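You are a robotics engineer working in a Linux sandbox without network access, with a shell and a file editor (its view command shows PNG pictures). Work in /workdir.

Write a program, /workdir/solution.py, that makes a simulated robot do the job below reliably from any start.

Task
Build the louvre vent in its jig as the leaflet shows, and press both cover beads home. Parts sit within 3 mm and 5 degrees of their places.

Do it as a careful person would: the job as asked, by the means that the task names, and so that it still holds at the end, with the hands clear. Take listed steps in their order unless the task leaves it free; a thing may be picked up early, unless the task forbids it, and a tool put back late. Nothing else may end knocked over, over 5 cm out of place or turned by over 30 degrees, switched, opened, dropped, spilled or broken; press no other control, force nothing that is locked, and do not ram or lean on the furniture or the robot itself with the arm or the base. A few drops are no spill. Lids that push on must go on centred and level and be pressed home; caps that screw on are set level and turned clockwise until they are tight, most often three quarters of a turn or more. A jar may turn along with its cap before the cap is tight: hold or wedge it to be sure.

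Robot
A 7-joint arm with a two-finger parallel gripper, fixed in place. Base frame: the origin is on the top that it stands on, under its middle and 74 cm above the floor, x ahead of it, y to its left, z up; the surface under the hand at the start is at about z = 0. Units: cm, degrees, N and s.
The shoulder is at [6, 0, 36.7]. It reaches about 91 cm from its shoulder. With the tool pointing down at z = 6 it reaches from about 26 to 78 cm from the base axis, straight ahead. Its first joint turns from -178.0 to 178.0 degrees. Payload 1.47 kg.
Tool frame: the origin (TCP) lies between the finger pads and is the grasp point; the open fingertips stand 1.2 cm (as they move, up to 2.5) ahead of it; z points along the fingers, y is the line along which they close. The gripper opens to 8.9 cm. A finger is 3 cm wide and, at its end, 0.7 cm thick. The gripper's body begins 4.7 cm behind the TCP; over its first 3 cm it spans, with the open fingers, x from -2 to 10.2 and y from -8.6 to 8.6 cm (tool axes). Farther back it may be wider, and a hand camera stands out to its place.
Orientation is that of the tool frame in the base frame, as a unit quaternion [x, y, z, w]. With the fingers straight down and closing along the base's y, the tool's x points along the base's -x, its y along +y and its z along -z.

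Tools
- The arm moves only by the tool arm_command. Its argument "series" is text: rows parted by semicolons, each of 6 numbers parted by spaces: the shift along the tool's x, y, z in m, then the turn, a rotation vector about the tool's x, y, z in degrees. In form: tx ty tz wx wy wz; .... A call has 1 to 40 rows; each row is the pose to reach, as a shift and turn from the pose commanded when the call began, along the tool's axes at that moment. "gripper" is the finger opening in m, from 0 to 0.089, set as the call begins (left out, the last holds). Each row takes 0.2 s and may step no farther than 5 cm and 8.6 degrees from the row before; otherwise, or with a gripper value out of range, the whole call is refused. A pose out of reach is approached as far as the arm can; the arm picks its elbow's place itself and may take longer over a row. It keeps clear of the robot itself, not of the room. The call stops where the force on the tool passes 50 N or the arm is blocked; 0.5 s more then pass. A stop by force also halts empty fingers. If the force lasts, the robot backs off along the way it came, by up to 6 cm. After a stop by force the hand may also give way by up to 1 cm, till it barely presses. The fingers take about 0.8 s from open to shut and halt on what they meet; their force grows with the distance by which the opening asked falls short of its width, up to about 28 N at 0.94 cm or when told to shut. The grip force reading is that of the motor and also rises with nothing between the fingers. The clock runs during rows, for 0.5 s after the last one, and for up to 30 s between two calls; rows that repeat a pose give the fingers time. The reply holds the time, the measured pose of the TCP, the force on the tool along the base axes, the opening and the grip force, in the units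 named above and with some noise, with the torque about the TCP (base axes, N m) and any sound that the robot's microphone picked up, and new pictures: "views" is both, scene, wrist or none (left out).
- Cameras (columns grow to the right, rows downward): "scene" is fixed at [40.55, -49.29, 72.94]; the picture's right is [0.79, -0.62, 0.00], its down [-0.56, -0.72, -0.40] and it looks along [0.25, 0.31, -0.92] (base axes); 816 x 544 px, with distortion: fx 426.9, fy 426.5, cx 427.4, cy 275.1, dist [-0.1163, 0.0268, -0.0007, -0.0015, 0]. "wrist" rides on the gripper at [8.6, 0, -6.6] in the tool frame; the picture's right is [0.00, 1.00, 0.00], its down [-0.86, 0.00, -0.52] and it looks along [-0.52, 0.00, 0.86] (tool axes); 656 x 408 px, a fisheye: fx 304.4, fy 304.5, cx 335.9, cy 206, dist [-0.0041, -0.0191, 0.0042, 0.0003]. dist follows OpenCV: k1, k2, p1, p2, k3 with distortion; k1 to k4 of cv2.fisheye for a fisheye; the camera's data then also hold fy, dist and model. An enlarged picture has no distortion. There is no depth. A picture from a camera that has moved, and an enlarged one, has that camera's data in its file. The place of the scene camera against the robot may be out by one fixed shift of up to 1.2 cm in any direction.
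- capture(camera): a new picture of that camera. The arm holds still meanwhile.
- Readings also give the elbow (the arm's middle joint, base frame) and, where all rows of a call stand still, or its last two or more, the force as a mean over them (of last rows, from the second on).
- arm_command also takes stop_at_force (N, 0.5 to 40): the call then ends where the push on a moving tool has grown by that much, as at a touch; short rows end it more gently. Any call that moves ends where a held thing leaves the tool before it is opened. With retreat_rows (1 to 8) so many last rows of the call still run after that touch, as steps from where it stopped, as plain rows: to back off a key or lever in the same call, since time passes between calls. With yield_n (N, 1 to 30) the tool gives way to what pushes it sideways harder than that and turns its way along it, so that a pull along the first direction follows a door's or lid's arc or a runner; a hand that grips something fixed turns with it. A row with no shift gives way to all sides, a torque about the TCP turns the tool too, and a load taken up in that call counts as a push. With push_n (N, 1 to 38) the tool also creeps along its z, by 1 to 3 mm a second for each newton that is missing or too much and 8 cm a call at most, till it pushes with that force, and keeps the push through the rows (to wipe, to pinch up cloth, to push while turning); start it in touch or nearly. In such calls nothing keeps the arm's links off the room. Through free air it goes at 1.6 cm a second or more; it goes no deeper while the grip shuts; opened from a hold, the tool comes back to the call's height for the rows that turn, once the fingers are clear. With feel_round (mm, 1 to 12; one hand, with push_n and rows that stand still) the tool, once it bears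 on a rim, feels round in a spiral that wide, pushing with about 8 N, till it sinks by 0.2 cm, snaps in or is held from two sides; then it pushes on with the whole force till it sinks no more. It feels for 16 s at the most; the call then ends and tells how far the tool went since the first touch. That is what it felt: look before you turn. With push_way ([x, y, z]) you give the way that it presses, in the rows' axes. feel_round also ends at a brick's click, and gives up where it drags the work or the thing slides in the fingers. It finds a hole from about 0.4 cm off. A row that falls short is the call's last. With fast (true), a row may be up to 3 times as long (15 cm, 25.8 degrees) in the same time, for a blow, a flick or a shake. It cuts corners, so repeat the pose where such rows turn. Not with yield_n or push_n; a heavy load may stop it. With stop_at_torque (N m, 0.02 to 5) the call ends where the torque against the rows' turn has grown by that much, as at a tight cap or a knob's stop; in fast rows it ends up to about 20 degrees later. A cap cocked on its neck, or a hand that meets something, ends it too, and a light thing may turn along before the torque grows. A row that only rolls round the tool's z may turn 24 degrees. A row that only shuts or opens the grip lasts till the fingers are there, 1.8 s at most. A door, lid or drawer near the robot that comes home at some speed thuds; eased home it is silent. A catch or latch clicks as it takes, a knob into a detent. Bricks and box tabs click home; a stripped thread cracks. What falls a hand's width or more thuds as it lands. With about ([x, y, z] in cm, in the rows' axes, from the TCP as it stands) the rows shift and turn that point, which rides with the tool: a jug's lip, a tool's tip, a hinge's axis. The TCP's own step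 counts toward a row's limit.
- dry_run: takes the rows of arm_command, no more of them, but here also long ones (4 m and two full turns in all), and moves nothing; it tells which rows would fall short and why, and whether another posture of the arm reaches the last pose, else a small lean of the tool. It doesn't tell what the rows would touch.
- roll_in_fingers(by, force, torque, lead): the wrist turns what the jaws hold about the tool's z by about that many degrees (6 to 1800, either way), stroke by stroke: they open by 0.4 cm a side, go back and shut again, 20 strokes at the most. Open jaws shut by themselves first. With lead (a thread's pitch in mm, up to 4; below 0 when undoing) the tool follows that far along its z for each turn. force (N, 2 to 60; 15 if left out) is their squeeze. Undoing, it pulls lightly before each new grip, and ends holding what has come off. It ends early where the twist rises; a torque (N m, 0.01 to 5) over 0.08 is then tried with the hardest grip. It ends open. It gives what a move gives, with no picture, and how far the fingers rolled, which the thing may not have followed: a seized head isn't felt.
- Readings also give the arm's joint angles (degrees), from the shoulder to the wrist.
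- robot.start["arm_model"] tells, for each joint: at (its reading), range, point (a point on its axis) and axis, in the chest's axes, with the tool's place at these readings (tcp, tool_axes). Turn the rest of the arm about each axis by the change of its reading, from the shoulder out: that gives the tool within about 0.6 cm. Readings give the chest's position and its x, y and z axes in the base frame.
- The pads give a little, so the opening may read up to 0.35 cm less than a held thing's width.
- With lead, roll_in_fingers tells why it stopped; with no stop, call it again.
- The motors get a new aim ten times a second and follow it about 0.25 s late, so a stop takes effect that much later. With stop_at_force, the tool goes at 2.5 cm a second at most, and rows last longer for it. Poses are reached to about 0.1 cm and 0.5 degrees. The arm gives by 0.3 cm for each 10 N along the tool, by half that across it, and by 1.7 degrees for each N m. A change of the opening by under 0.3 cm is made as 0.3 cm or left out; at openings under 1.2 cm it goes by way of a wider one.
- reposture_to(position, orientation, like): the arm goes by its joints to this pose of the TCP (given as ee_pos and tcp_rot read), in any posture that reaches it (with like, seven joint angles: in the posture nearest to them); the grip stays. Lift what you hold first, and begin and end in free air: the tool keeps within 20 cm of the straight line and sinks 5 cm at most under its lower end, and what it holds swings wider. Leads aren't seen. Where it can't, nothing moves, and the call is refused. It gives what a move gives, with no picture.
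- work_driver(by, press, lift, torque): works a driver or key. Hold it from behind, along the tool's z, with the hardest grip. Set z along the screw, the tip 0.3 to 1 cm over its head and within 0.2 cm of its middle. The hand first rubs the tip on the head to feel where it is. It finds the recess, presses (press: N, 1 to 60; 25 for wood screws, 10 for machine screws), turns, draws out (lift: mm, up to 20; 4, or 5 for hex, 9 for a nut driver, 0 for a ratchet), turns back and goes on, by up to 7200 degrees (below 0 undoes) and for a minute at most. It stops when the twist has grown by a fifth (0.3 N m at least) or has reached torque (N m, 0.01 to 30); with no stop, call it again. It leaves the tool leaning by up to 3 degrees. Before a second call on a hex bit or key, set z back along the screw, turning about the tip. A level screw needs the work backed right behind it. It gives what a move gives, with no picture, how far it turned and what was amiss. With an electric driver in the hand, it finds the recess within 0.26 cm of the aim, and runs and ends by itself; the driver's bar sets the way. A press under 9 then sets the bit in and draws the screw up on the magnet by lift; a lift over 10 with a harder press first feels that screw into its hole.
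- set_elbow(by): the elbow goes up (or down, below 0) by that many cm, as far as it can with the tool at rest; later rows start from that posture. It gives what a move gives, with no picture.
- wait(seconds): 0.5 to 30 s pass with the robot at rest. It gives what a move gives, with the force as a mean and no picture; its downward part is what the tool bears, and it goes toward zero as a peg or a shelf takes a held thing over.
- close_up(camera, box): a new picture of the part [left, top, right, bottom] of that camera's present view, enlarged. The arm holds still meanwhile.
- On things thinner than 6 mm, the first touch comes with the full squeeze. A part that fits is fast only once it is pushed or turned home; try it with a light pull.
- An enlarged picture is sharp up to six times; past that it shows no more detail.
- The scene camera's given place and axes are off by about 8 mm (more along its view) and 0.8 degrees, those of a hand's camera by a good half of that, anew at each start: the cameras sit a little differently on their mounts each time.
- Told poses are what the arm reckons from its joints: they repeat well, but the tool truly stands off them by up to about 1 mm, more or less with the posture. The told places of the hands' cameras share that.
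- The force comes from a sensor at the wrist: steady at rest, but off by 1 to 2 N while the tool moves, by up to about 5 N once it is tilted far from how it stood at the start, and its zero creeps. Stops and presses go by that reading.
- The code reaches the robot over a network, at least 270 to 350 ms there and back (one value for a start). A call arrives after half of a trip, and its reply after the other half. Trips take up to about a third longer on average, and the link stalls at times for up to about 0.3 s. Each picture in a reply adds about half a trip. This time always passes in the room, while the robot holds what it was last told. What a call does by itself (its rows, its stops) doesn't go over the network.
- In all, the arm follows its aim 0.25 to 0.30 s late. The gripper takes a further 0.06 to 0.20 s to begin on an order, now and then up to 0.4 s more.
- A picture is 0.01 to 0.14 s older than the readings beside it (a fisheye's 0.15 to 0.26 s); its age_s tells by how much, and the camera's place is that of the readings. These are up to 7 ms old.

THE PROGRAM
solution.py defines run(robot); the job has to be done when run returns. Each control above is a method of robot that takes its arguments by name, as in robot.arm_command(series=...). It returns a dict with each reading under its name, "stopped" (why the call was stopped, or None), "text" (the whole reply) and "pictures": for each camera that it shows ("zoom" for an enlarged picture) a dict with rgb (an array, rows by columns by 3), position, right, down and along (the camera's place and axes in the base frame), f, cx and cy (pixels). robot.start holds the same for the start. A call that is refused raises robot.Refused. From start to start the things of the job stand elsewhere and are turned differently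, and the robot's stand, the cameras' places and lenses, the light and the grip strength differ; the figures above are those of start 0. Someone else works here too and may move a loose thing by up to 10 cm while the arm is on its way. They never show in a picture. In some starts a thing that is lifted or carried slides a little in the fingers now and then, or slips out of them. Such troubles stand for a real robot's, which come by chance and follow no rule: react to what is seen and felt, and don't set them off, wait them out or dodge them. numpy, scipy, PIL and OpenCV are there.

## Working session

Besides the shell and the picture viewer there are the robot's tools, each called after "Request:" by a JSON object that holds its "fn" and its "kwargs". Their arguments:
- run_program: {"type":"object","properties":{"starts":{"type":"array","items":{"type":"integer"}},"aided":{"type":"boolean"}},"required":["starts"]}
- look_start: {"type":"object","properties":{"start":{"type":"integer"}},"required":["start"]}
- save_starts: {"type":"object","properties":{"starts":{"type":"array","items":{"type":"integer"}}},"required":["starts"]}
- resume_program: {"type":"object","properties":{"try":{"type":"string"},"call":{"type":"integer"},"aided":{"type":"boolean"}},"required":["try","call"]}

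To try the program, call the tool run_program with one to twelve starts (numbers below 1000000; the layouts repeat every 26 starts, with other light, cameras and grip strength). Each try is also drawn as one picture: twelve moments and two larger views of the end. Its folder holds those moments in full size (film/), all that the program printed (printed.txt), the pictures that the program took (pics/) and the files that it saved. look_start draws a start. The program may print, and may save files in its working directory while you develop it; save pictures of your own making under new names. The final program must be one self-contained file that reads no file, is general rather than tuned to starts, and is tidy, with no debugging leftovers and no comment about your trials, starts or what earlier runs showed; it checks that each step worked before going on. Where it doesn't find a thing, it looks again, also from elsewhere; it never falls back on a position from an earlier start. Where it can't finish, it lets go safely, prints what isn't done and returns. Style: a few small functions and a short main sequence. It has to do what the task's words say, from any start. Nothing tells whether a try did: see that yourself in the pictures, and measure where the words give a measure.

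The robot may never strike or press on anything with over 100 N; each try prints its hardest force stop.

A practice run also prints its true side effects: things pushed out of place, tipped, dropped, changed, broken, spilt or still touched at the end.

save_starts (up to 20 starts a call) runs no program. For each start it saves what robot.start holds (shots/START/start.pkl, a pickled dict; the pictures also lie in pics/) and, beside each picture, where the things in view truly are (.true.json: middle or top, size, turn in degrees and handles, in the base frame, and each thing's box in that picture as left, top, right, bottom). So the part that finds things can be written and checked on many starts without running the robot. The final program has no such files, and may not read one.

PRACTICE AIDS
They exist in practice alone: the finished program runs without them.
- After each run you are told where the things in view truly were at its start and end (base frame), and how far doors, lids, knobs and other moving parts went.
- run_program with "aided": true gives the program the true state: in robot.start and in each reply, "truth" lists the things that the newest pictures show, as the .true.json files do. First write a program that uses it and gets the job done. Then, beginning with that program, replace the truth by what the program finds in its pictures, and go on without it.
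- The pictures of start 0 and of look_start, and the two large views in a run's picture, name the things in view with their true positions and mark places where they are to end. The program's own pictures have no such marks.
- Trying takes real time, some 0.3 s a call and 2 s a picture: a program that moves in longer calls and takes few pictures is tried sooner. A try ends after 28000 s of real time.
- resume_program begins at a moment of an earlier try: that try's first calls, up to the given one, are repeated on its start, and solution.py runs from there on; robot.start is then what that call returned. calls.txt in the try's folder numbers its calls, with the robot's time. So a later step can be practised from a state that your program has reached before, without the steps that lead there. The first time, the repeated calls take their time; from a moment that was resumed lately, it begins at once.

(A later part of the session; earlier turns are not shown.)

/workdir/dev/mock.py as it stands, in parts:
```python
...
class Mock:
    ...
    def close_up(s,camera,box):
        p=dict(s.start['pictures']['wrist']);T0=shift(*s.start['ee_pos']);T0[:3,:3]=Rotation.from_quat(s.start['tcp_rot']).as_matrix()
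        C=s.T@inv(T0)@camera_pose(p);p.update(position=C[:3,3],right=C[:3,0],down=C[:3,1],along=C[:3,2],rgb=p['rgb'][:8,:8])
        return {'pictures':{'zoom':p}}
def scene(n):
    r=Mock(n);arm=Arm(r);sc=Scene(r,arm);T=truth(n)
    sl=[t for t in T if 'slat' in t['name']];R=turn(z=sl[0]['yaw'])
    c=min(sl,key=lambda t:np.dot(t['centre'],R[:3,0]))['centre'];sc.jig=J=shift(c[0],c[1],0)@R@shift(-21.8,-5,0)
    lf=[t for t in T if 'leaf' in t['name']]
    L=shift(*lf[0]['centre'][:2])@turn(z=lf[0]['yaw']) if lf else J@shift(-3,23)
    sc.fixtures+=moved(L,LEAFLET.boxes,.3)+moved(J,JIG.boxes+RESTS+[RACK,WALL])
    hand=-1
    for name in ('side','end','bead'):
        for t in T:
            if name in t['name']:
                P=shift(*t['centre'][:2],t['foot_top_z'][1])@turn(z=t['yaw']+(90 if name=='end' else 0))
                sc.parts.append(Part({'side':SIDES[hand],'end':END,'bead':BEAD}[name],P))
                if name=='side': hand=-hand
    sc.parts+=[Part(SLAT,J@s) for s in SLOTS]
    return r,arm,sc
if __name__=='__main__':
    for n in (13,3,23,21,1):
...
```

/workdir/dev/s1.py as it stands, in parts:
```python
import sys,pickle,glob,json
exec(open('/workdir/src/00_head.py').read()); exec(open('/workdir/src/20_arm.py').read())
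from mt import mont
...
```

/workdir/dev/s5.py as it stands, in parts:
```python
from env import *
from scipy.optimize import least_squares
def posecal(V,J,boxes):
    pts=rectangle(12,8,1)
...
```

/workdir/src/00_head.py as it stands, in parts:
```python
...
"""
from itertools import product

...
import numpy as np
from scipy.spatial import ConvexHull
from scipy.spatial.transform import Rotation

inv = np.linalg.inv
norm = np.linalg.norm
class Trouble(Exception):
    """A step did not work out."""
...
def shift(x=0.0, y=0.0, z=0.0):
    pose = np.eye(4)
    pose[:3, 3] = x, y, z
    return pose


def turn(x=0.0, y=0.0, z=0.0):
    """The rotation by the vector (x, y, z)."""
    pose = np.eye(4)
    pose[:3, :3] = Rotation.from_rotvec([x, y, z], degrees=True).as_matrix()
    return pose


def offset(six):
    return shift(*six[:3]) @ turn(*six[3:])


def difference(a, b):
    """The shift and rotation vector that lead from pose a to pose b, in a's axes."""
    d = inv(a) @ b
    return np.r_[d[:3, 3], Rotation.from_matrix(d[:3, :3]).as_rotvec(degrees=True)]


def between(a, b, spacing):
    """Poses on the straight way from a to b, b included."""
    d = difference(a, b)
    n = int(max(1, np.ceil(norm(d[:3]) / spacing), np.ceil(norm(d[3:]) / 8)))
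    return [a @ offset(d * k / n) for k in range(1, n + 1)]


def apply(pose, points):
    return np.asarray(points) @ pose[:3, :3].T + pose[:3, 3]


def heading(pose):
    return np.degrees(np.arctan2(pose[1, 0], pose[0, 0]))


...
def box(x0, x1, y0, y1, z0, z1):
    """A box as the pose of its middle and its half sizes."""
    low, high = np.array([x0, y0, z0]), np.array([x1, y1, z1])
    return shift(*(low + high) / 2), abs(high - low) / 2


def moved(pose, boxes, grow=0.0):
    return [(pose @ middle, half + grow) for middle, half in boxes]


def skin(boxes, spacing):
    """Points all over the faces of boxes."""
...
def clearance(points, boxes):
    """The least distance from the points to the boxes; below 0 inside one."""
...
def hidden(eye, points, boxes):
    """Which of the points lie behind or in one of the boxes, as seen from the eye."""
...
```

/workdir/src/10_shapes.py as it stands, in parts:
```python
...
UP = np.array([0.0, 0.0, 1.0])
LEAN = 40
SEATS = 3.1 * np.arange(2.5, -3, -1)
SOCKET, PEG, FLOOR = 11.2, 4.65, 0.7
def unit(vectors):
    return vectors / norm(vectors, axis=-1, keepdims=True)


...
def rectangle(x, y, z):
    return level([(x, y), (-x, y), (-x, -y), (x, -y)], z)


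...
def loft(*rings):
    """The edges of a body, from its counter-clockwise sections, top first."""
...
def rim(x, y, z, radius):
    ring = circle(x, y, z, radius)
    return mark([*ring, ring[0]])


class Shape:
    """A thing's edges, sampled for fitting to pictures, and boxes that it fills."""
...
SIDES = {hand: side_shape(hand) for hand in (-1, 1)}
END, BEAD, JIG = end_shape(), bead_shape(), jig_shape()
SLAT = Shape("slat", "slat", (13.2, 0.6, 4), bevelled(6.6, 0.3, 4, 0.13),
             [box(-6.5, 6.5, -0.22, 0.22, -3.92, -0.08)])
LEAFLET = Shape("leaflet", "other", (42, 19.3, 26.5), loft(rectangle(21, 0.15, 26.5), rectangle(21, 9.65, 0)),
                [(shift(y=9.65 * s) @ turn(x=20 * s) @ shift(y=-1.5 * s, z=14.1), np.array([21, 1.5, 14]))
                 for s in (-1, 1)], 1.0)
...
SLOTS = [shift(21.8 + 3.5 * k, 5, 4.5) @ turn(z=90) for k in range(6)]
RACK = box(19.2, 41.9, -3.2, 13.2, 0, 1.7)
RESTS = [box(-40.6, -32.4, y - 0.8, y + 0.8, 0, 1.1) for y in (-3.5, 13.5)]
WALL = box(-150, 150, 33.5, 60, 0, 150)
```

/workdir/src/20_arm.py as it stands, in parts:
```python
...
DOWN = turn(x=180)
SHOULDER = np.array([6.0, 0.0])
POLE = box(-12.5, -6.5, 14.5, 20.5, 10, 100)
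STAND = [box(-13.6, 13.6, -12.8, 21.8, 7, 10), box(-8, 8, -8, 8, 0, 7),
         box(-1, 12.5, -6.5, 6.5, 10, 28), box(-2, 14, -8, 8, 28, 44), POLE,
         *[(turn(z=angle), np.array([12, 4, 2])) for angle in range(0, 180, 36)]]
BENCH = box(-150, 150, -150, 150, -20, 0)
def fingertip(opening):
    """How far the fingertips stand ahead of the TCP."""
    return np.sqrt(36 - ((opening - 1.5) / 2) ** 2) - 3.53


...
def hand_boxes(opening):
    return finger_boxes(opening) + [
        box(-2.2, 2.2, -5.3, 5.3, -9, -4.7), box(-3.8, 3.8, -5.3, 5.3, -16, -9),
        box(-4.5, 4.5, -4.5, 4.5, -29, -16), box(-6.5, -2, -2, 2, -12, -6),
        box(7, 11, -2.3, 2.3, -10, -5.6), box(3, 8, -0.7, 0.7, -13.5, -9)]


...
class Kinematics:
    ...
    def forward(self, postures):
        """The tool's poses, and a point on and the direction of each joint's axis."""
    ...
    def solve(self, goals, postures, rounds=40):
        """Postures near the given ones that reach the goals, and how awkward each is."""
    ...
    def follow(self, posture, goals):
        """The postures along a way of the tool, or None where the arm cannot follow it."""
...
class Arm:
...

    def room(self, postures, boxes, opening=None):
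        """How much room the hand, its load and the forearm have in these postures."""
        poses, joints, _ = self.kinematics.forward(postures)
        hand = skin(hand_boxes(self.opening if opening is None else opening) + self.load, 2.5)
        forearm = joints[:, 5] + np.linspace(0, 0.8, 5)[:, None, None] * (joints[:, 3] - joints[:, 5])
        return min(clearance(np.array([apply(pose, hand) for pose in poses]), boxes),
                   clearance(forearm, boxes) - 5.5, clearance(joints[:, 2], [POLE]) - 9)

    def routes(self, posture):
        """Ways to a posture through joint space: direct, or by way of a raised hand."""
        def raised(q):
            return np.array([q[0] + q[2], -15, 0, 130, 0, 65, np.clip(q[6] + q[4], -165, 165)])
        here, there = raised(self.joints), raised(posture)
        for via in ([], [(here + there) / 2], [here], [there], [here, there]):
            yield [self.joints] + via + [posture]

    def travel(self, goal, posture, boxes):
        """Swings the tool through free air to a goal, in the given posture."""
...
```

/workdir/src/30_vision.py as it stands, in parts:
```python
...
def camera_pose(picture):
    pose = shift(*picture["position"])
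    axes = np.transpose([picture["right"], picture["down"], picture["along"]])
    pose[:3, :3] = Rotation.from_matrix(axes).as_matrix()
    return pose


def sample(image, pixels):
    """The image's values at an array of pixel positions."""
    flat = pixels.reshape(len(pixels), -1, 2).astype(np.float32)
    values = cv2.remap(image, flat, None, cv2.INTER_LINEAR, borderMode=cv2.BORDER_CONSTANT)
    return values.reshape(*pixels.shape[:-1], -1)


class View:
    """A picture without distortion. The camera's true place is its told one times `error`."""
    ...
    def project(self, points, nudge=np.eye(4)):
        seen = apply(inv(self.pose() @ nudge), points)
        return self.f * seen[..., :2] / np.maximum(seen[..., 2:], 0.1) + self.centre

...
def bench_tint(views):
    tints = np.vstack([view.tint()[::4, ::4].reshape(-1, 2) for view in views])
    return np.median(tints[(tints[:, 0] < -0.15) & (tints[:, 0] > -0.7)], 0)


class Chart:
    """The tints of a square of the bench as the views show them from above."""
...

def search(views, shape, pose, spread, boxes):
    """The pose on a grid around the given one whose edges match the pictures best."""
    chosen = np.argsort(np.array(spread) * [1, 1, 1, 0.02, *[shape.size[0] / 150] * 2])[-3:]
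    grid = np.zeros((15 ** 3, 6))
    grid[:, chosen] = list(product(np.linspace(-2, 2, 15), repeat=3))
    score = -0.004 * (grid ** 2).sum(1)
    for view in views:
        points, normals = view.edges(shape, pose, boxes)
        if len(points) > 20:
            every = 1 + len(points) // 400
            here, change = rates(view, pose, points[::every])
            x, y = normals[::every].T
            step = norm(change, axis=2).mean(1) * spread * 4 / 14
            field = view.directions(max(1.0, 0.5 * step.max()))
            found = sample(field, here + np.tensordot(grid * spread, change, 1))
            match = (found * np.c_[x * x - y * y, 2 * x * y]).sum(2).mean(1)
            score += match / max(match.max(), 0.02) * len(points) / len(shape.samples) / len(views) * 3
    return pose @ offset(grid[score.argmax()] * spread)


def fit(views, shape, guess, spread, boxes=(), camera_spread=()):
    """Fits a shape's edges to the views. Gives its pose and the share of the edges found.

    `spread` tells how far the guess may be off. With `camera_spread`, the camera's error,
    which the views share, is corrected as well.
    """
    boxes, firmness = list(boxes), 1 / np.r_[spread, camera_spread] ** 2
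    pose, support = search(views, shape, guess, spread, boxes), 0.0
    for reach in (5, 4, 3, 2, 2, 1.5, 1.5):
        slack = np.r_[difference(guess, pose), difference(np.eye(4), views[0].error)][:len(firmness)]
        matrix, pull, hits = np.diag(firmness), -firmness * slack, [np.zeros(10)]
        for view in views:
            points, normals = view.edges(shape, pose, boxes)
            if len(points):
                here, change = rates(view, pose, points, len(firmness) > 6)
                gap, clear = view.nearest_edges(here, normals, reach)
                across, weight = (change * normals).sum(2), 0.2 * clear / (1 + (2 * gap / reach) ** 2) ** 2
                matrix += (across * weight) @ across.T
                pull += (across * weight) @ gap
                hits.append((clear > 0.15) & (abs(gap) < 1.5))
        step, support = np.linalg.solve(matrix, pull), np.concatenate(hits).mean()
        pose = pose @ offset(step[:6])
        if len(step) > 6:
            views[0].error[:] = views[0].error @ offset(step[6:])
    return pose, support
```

View /workdir/pics/m.png

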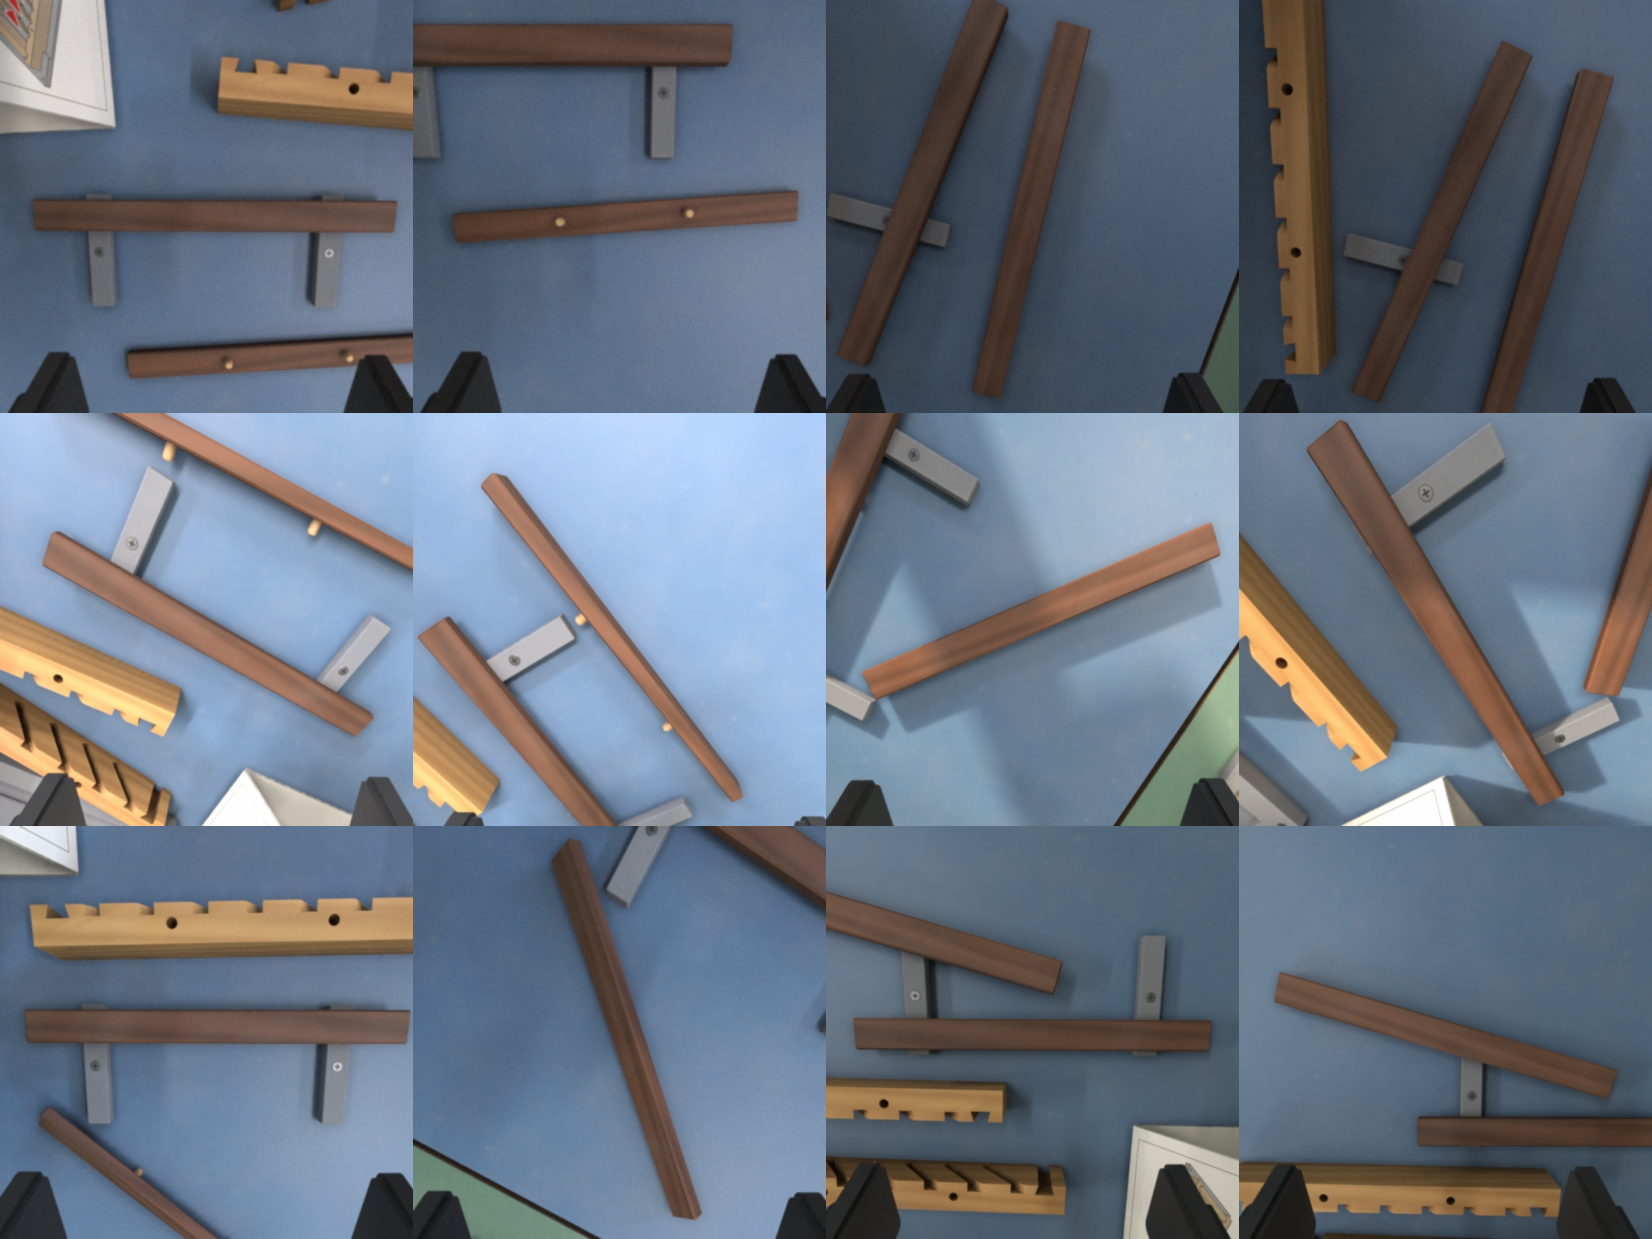

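```bash
cd /workdir
python3 - <<'EOF'
p='/workdir/src/10_shapes.py';s=open(p).read()
s=s.replace('''END, BEAD, JIG =''','''PLAIN_SIDE = Shape("side", "wood", (25.4, 2.2, 4), loft(rectangle(12.7, 1.1, 0), rectangle(12.7, 1.1, -4))
                   + rim(PEG, 0, 0, 0.322) + rim(-PEG, 0, 0, 0.322), [box(-12.7, 12.7, -1.1, 1.1, -4, 0)])
END, BEAD, JIG =''')
open(p,'w').write(s)
p='/workdir/src/30_vision.py';s=open(p).read()
s=s.replace('''        step, support = np.linalg.solve(matrix, pull), np.concatenate(hits).mean()
''','''        step, support = np.linalg.solve(matrix, pull), np.concatenate(hits).mean()
''')
s=s.replace('''def search(views''','''def handedness(views, pose):
    """Tells from the sharp wall of each groove's mouth which side this is: its shape and pose."""
    def contrast(guess):
        shape, pose = guess
        hand = 1 if shape is SIDES[1] else -1
        points = apply(pose, [[(x + 0.99 + step, 0.7 * hand, 0) for x in SEATS] for step in (-0.17, 0.17)])
        total = 0
        for view in views:
            top, mouth = sample(view.image, view.project(points))
            total += np.minimum(norm(top - mouth, axis=1) * (top[:, 0] > mouth[:, 0]), 0.8).sum()
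        return total
    return max([(shape, pose @ turn(z=spin)) for shape in SIDES.values() for spin in (0, 180)], key=contrast)


def search(views''')
open(p,'w').write(s)
p='/workdir/src/00_head.py';s=open(p).read()
s=s.replace("from scipy.spatial import ConvexHull\n","from scipy.optimize import least_squares\n")
open(p,'w').write(s)

p='/workdir/src/20_arm.py';s=open(p).read()
s=s.replace('''    def routes(self, posture):''','''    def ranked(self, goals, penalties):
        """The reachable goals' numbers, each with a posture, the handiest first."""
        postures, costs = self.kinematics.postures(goals)
        costs += abs(postures - self.joints).max(2) / 200 + np.array(penalties)[:, None]
        for k, seed in zip(*np.unravel_index(np.argsort(costs, None), costs.shape)):
            if np.isfinite(costs[k, seed]):
                yield k, postures[k, seed]

    def routes(self, posture):''')
open(p,'w').write(s)
EOF
cat > src/40_scene.py <<'EOF'


# ---------------------------------------------------------------- the scene

ROUGHLY = np.array([1.0, 0.7, 0.15, 0.3, 0.3, 3.0])
NEARLY = np.array([0.25, 0.25, 0.1, 0.3, 0.3, 0.8])
CLOSELY = np.array([0.08, 0.08, 0.06, 0.15, 0.15, 0.2])
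HEIGHTS = {"side": 4.0, "end": 4.0, "slat": 4.0, "bead": 1.7}


class Part:
    def __init__(self, shape, pose):
        self.shape, self.pose, self.name, self.built_in = shape, pose, shape.name, False

    def boxes(self):
        return moved(self.pose, self.shape.boxes)

    def corners(self, pose=None):
        corners = np.array(list(product((-0.5, 0.5), (-0.5, 0.5), (-1, 0)))) * self.shape.size
        return apply(self.pose if pose is None else pose, corners)

    def footprint(self):
        frame = shift(*self.corners().mean(0)) @ turn(z=heading(self.pose))
        return frame, np.ptp(apply(inv(frame), self.corners()), axis=0)


def recognise(views, name, rough, boxes):
    """The shape and pose of a part that lies about at `rough`, and the share of its edges found."""
    if name == "bead":
        middle = shift(*rough[:2, 3]) @ turn(z=heading(rough))
        guesses = [middle @ shift(z=height) @ turn(x=roll) @ shift(z=0.5) for roll, height in
                   ((0, 1.45), (46, 1.15), (-46, 1.15), (90, 1.1), (-90, 1.1), (180, 0.6))]
        fits = [fit(views, BEAD, guess, [1, 0.7, 0.7 if abs(guess[2, 1]) > 0.5 else 0.3, 3, 2, 2], boxes)
                for guess in guesses]
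        return BEAD, *max(fits, key=lambda found: found[1])
    shape = {"side": PLAIN_SIDE, "end": END, "slat": SLAT}[name]
    pose, _ = fit(views, shape, rough, ROUGHLY, boxes)
    if name == "side":
        shape, pose = handedness(views, pose)
    return shape, *fit(views, shape, shift(*pose[:2, 3], rough[2, 3]) @ turn(z=heading(pose)), NEARLY, boxes)


class Scene:
    """What the hand's camera has found out about the bench."""

    def __init__(self, robot, arm):
        self.robot, self.arm = robot, arm
        self.lens = robot.start["pictures"]["wrist"]
        self.mount, self.error = inv(arm.tcp) @ camera_pose(self.lens), np.eye(4)
        self.fixtures, self.card, self.parts = STAND + [BENCH], [], []
        self.jig = self.bench = None

    def boxes(self, *but):
        return self.fixtures + self.card + [b for part in self.parts if part not in but for b in part.boxes()]

    def look(self, points=None):
        """An enlarged picture that takes in the points."""
        frame, size = [111, 0, 561, 408], np.array(self.lens["rgb"].shape[1::-1])
        if points is not None:
            seen = apply(inv(self.arm.tcp @ self.mount @ self.error), points)
            angles = unit(seen[:, :2] + 1e-9) * np.arctan2(norm(seen[:, :2], axis=1), seen[:, 2])[:, None]
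            pixels = np.clip(self.lens["f"] * angles + (self.lens["cx"], self.lens["cy"]), (125, 14), size - (110, 20))
            frame = [int(v) for v in (*pixels.min(0) - 14, *pixels.max(0) + 14)]
        picture = self.robot.close_up(camera="wrist", box=frame)["pictures"]["zoom"]
        blockers = moved(self.arm.tcp, hand_boxes(self.arm.opening)) + moved(np.eye(4), [STAND[0], POLE], 0.3)
        return View(picture, self.error, blockers + self.card)

    def view(self, points, distance=17, but=(), unlike=()):
        """Looks at the points from a handy place, which is not that of the views in `unlike`."""
        goals, penalties = [], []
        for yaw, pitch, more in product(range(0, 360, 30), (-25, 0, 20, 40), (0, 8)):
            goals.append(shift(*points.mean(0)) @ turn(z=yaw) @ DOWN @ turn(y=pitch) @ shift(z=-distance - more))
            camera = goals[-1] @ self.mount
            ray = unit(camera[:3, 3] - points.mean(0))
            penalties.append(3 * hidden(camera[:3, 3], points + 0.3 * UP, self.boxes(*but)).mean()
                             + 4 * (1 - ray[2]) + more / 16
                             + sum(max(0, 4 - norm(difference(view.told, camera)[3:]) / 25) for view in unlike))
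        for k, posture in self.arm.ranked(goals, penalties):
            if self.arm.room(posture[None], self.boxes()) > 2.5:
                self.arm.travel(goals[k], posture, self.boxes())
                return self.look(points)
        raise Trouble("there is no place to look from")

    def sweep(self, first=-100):
        """Pictures of the whole bench, from a ring around the robot."""
        views = []
        for bearing in range(first, 115, 26):
            goal = shift(*SHOULDER) @ turn(z=bearing) @ shift(42, 0, 41) @ DOWN @ turn(y=20)
            self.arm.travel(goal, next(self.arm.ranked([goal], [0]))[1], self.boxes())
            views.append(self.look())
        return views

    def find_jig(self, views):
        """Finds the jig, and with it all that is fixed to the bench, and the leaflet."""
        self.bench = bench_tint(views)
        score, jig = Chart(views, self.bench, (30, 8), 60).best("grey", 30, 20.8, 1.2)
        if score < 0.9:
            raise Trouble("the jig is not to be seen")
        jig[2, 3] = 0
        if jig[:2, 1] @ (jig[:2, 3] - SHOULDER) < 0:
            jig = jig @ turn(z=180)
        self.note_jig(fit(views, JIG, jig, [1, 1, 0.2, 0.3, 0.3, 2])[0])
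        leaflet, share = fit(views, LEAFLET, self.jig @ shift(-4, 22.7), [5, 1.5, 0.2, 0.3, 0.3, 2.5])
        self.card = moved(leaflet, LEAFLET.boxes, 0.3)
        if share < 0.25:
            self.card = moved(self.jig @ shift(-4, 22), [(m, h + [8, 0, 0]) for m, h in LEAFLET.boxes])
        for view in views:
            view.blockers += self.card

    def note_jig(self, jig):
        self.jig = shift(*jig[:2, 3]) @ turn(z=heading(jig))
        self.fixtures = STAND + [BENCH] + moved(self.jig, JIG.boxes + RESTS + [RACK, WALL])

    def calibrate(self, far):
        """Finds the camera's true place on the hand from pictures of the jig from all round."""
        corners, near = rectangle(15, 10.4, 1), []
        for _ in range(5):
            near.append(self.view(apply(self.jig, corners * 1.05), 15, unlike=near))
        seen = [apply(inv(view.pose()) @ fit([view], JIG, self.jig, [0.6, 0.6, 0.6, 0.5, 0.5, 1])[0], corners)
                for view in near]

        def misfit(x):
            true = apply(self.jig @ shift(*x[6:8]) @ turn(z=x[8]), corners)
            return np.r_[np.ravel([apply(view.told @ offset(x[:6]), points) - true
                                   for view, points in zip(near, seen)]), 0.2 * x[:6]]

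        x = least_squares(misfit, np.zeros(9), loss="soft_l1", f_scale=0.1).x
        self.error[:], jig = offset(x[:6]), self.jig @ shift(*x[6:8]) @ turn(z=x[8])
        for _ in range(2):
            jig, share = fit(near + far, JIG, jig, [0.15, 0.15, 0.01, 0.02, 0.02, 0.4], [], [0.5] * 6)
        if share < 0.4:
            raise Trouble("the jig's edges are not clear in the pictures")
        self.note_jig(jig)

    def taken(self, *but):
        """The patches of the bench on which no further part is to be looked for."""
        return [(self.jig @ shift(30.55, 5), (22, 15))] + [p.footprint() for p in self.parts if p not in but]

    def find_parts(self, views):
        self.parts = [Part(SLAT, self.jig @ slot) for slot in SLOTS]
        chart = Chart(views, self.bench, (30, 8), 85)
        for shape in (PLAIN_SIDE, PLAIN_SIDE, END, END, BEAD, BEAD):
            _, rough = chart.best(shape.tint, *shape.size[:2], HEIGHTS[shape.name], self.taken())
            self.parts.append(Part(*recognise(views, shape.name, rough, [])[:2]))

    def locate(self, part):
        """Looks closely at a loose part, also if it has been moved, and notes how it lies."""
        views = []
        for attempt in range(4):
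            middle = part.corners().mean(0)
            points = middle + (part.corners() - middle) * 1.1
            if attempt:
                points = np.vstack([points, middle + rectangle(14, 14, 0)])
            views.append(self.view(points, 17 + 3 * attempt, [part], views))
            chart = Chart(views, self.bench, middle, 26)
            rough = chart.best(part.shape.tint, *part.shape.size[:2], HEIGHTS[part.name], self.taken(part))[1]
            for guess in (part.pose, rough):
                shape, pose, share = recognise(views, part.name, guess, self.boxes(part))
                if share > 0.7:
                    part.shape, part.pose = shape, pose
                    return
        raise Trouble(f"a {part.name} is not to be found")
EOF
cat > src/50_plan.py <<'EOF'


# ---------------------------------------------------------------- planning

# For each kind of part: how deep the fingers reach down it, the best place of the grip
# along it (toward the camera), and the places that may be used.
GRIPS = {"side": (1.9, 0, (-6, -3, 0, 3, 6)), "end": (1.9, 1, (-3.5, -1, 1, 3.5)),
         "slat": (1.2, 1, (-3.5, -1, 1, 3.5)), "bead": (0.9, PEG, (-7.5, -PEG, 0, PEG, 7.5))}
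CARRY_HEIGHT = 11.5


def grasps(shape):
    """Ways to hold a part, as the tool's pose in the part's frame, with a penalty for each."""
    depth, best, places = GRIPS[shape.name]
    for flip, along, pitch in product((0, 180), places, range(-45, 46, 15)):
        tip = shift(along, 0, (1.5 if shape is BEAD else 0.5) * abs(np.sin(np.radians(pitch))) - depth)
        grasp = turn(z=flip) @ tip @ DOWN @ turn(y=pitch) @ shift(z=-fingertip(shape.size[1]))
        yield grasp, abs(along - best) / 4 + (pitch / 25) ** 2


def path(poses, spacing=2.0):
    """The poses with others filled in between."""
    return poses[:1] + [pose for a, b in zip(poses, poses[1:]) for pose in between(a, b, spacing)]


def raised(pose, part):
    """The part's pose lifted to the carrying height."""
    return shift(z=max(0, CARRY_HEIGHT - part.corners(pose)[:, 2].min())) @ pose


def exits(part, pose, boxes):
    """Ways for a part from where it lies to the carrying height: straight up, or out sideways first."""
    low = shift(z=2.1) @ pose
    ways = [[low, raised(low, part)]]
    for distance, angle in product((3, 6, 9, 13), range(0, 360, 45)):
        out = shift(*apply(turn(z=heading(pose) + angle), [distance, 0, 0])) @ low
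        ways.append([low, out, raised(out, part)])
    points = skin(part.shape.boxes, 1.0)
    for way in ways:
        if clearance(np.array([apply(p, points) for p in path(way, 1.0)]), boxes) > 0.3:
            yield [pose] + way


class Plan:
    """How to take a part, and the way on which it gets to its place.

    `entry` lists the part's poses on the way in, the last being its place.
    """

    def __init__(self, arm, scene, part, entry, alternatives=(np.eye(4),)):
        self.arm, self.part, self.boxes = arm, part, scene.boxes(part)
        self.entry = [raised(entry[0], part)] + entry
        options = [(spin, grasp, penalty) for spin in alternatives for grasp, penalty in grasps(part.shape)]
        picks, pick_costs = arm.kinematics.postures([part.pose @ spin @ grasp for spin, grasp, _ in options])
        places, place_costs = arm.kinematics.postures([entry[-1] @ grasp for _, grasp, _ in options])
        costs = (pick_costs[:, :, None] + place_costs[:, None, :]
                 + np.array([option[2] for option in options])[:, None, None])
        ways = list(islice(exits(part, part.pose, self.boxes), 4))
        for k, pick, place in zip(*np.unravel_index(np.argsort(costs, None), costs.shape)):
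            if not np.isfinite(costs[k, pick, place]):
                break
            self.spin, self.grasp, _ = options[k]
            self.cost = costs[k, pick, place]
            self.place_posture = self.passable(self.entry[::-1], self.grasp, places[k, place], 0.35, 0.1)
            if self.place_posture is None:
                continue
            for self.gap, self.exit in product((0.7, 0.35), ways):
                approach = [part.pose, shift(z=9) @ part.pose]
                self.pick_posture = self.passable(approach, self.spin @ self.grasp, picks[k, pick], self.gap, 0.25)
                if (self.pick_posture is not None and
                        self.passable(self.exit, self.spin @ self.grasp, picks[k, pick], 0, 0.25) is not None):
                    return
        raise Trouble(f"no way to hold the {part.name} suits both where it lies and its place")

    def passable(self, way, grasp, posture, gap, margin):
        """The arm's posture at the end of a way of the part, or None if the hand cannot go that way."""
        opening, poses = self.part.shape.size[1] + 2 * gap, [pose @ grasp for pose in path(way)]
        points = skin(hand_boxes(opening), 0.8)
        if any(clearance(apply(pose, points), self.boxes) < margin for pose in poses):
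            return None
        postures = self.arm.kinematics.follow(posture, poses)
        if postures is None or self.arm.limb_room(postures, self.boxes) < 0.5:
            return None
        return postures[-1]


# ---------------------------------------------------------------- where the parts belong

class Place:
    """A part's place in the vent. It is reached from `sight`, then along its own -z by `travel`."""

    def __init__(self, pose, travel, aside, mates):
        self.pose, self.travel, self.aside, self.mates = pose, travel, aside, mates

    def entry(self):
        seat = self.pose()
        hover = seat @ shift(z=self.travel)
        return [shift(*self.aside) @ hover, hover, seat]


def spanning(sides, x, z):
    """The frame midway between the two sides at (x, z), with its y from the near to the far one."""
    near, far = (apply(side.pose, [x, 0, z]) for side in sides)
    return shift(*(near + far) / 2) @ turn(z=np.degrees(np.arctan2(near[0] - far[0], far[1] - near[1])))


def side_place(jig, side):
    hand = 1 if side.shape is SIDES[1] else -1
    return Place(lambda: jig @ shift(0, -7.1 * hand, FLOOR + 4), 1.5, 4.5 * hand * jig[:3, 1], [])


def end_place(jig, sides, x):
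    return Place(lambda: spanning(sides, x, 0) @ turn(z=90), 4.4, -5 * np.sign(x) * jig[:3, 0], sides)


def slat_place(sides, x):
    return Place(lambda: spanning(sides, x, -1.83) @ turn(y=LEAN) @ shift(z=2) @ turn(z=90), 5.1, UP, sides)


def bead_place(jig, side):
    hand = 1 if side.shape is SIDES[1] else -1
    return Place(lambda: side.pose @ shift(z=1), 1.05, 4.5 * hand * jig[:3, 1], [side])
EOF
python3 - <<'EOF'
p='/workdir/src/20_arm.py';s=open(p).read()
a=s.index('    def room(self');b=s.index('    def ranked')
s=s[:a]+'''    def limb_room(self, postures, boxes):
        """How much room the forearm and the elbow have in these postures."""
        joints = self.kinematics.forward(postures)[1]
        forearm = joints[:, 5] + np.linspace(0, 0.8, 5)[:, None, None] * (joints[:, 3] - joints[:, 5])
        return min(clearance(forearm, boxes) - 5.5, clearance(joints[:, 2], [POLE]) - 9)

    def room(self, postures, boxes):
        """How much room the arm, the hand and its load have in these postures."""
        hand = skin(hand_boxes(self.opening) + self.load, 2.5)
        points = np.array([apply(pose, hand) for pose in self.kinematics.forward(postures)[0]])
        return min(clearance(points, boxes), self.limb_room(postures, boxes))

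'''+s[b:]
open(p,'w').write(s)
p='/workdir/src/00_head.py';s=open(p).read()
s=s.replace("import product","import islice, product")
open(p,'w').write(s)
p='/workdir/dev/mock.py';s=open(p).read()
s=s.replace("sc.fixtures+=moved(L,LEAFLET.boxes,.3)+moved(J,JIG.boxes+RESTS+[RACK,WALL])","sc.card=moved(L,LEAFLET.boxes,.3);sc.note_jig(J)")
s=s[:s.index("if __name__")]
open(p,'w').write(s)
EOF
cat > dev/p1.py <<'EOF'
from mock import *
SP=(np.eye(4),turn(z=180))
def desc(pl):
    G=pl.grasp;fl=G[0,0]>0
    return f"{pl.part.name[:2]}:{pl.cost:.1f}"+(f"(p{np.degrees(np.arcsin(G[2,0])):.0f} J5 {pl.pick_posture[4]:.0f}/{pl.place_posture[4]:.0f})" if pl.cost>2 else '')+('g' if pl.gap<.5 else '')+('x' if len(pl.exit)>3 else '')
for n in map(int,sys.argv[1:]):
    r,arm,sc=scene(n);t0=time.time();J=sc.jig;out=f'{n}:'
    P=lambda name:[p for p in sc.parts if p.name==name]
    def do(part,place,alt=SP,short=0):
        global out
        e=place.entry();e[-1]=e[-1]@shift(z=short)
        try: pl=Plan(arm,sc,part,e,alt);out+=' '+desc(pl)
        except Trouble: out+=f' {part.name}:FAIL'
        part.pose=place.pose()
    for s in P('side'): do(s,side_place(J,s),SP[:1])
    sides=sorted(P('side'),key=lambda s:s.shape is SIDES[-1])
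    for e,x in zip(P('end'),(SOCKET,-SOCKET)): do(e,end_place(J,sides,x))
    for s,x in zip(P('slat'),SEATS): do(s,slat_place(sides,x),short=2.9*(x==SEATS[0]))
    for b,s in zip(P('bead'),sides): do(b,bead_place(J,s))
    print(out,f'{time.time()-t0:.0f}s',flush=True)
EOF
cd dev && (timeout 550 python3 p1.py 0 2 3 9 11 13 > /tmp/a.txt 2>&1 & timeout 550 python3 p1.py 1 14 21 23 25 > /tmp/b.txt 2>&1; wait; cat /tmp/a.txt /tmp/b.txt)
```

```text
0: si:2.1(p-30 J5 19/33)x si:1.1 en:0.7 end:FAIL sl:0.3 sl:0.3 slat:FAIL sl:0.4 sl:0.4 sl:0.5 be:0.8 be:0.0 19s
2: si:0.5 si:4.0(p-15 J5 -30/-147) en:0.6 en:0.3 sl:0.4 sl:0.5 slat:FAIL sl:0.6 sl:0.7 sl:0.7 be:1.9 be:0.0 29s
3: si:1.7x si:3.0(p-30 J5 17/36) en:0.6 en:0.8 sl:0.5 sl:0.4 slat:FAIL sl:0.6 sl:0.6 sl:0.7 be:2.4(p-30 J5 26/37) be:1.1 20s
9: si:1.0 si:1.3 end:FAIL en:2.4(p-30 J5 25/7) sl:0.3 sl:0.4 slat:FAIL sl:0.5 sl:0.6 sl:0.7 be:2.0 be:0.0 85s
11: si:3.4(p15 J5 4/17)g si:0.9 en:1.0 en:0.4 sl:0.2 sl:0.3 slat:FAIL sl:0.3 sl:0.4 sl:0.4 be:0.7 be:0.4 28s
13: si:1.6x si:1.1 en:1.0 en:0.4 sl:0.3 sl:0.3 slat:FAIL sl:0.4 sl:0.4 sl:0.5 be:0.8 be:0.0 15s
1: si:1.1x si:3.9(p0 J5 0/-166) en:0.6 en:0.8 sl:0.6 sl:0.6 slat:FAIL sl:0.6 sl:0.6 sl:0.7 be:3.6(p0 J5 0/-161) be:0.3 21s
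14: si:1.8x si:1.2 en:0.7 en:0.7 sl:0.3 sl:0.4 slat:FAIL sl:0.5 sl:0.5 sl:0.6 be:2.6(p15 J5 14/137) be:0.0 26s
21: si:0.7 si:0.6 en:0.0 en:0.1 sl:0.2 sl:0.2 slat:FAIL sl:2.0(p-15 J5 12/9) slat:FAIL slat:FAIL be:0.0g be:0.2 7s
23: si:0.0 si:0.0 en:5.7(p30 J5 -38/-66)x en:0.0 sl:1.4 sl:1.5 slat:FAIL sl:1.2 sl:0.7 sl:0.6 bead:FAIL bead:FAIL 47s
25: si:2.2(p-15 J5 -11/13) si:0.6x end:FAIL en:0.5 sl:0.2 sl:0.2 slat:FAIL sl:0.3 sl:0.3 sl:0.7 be:0.1 be:0.0 20s
```

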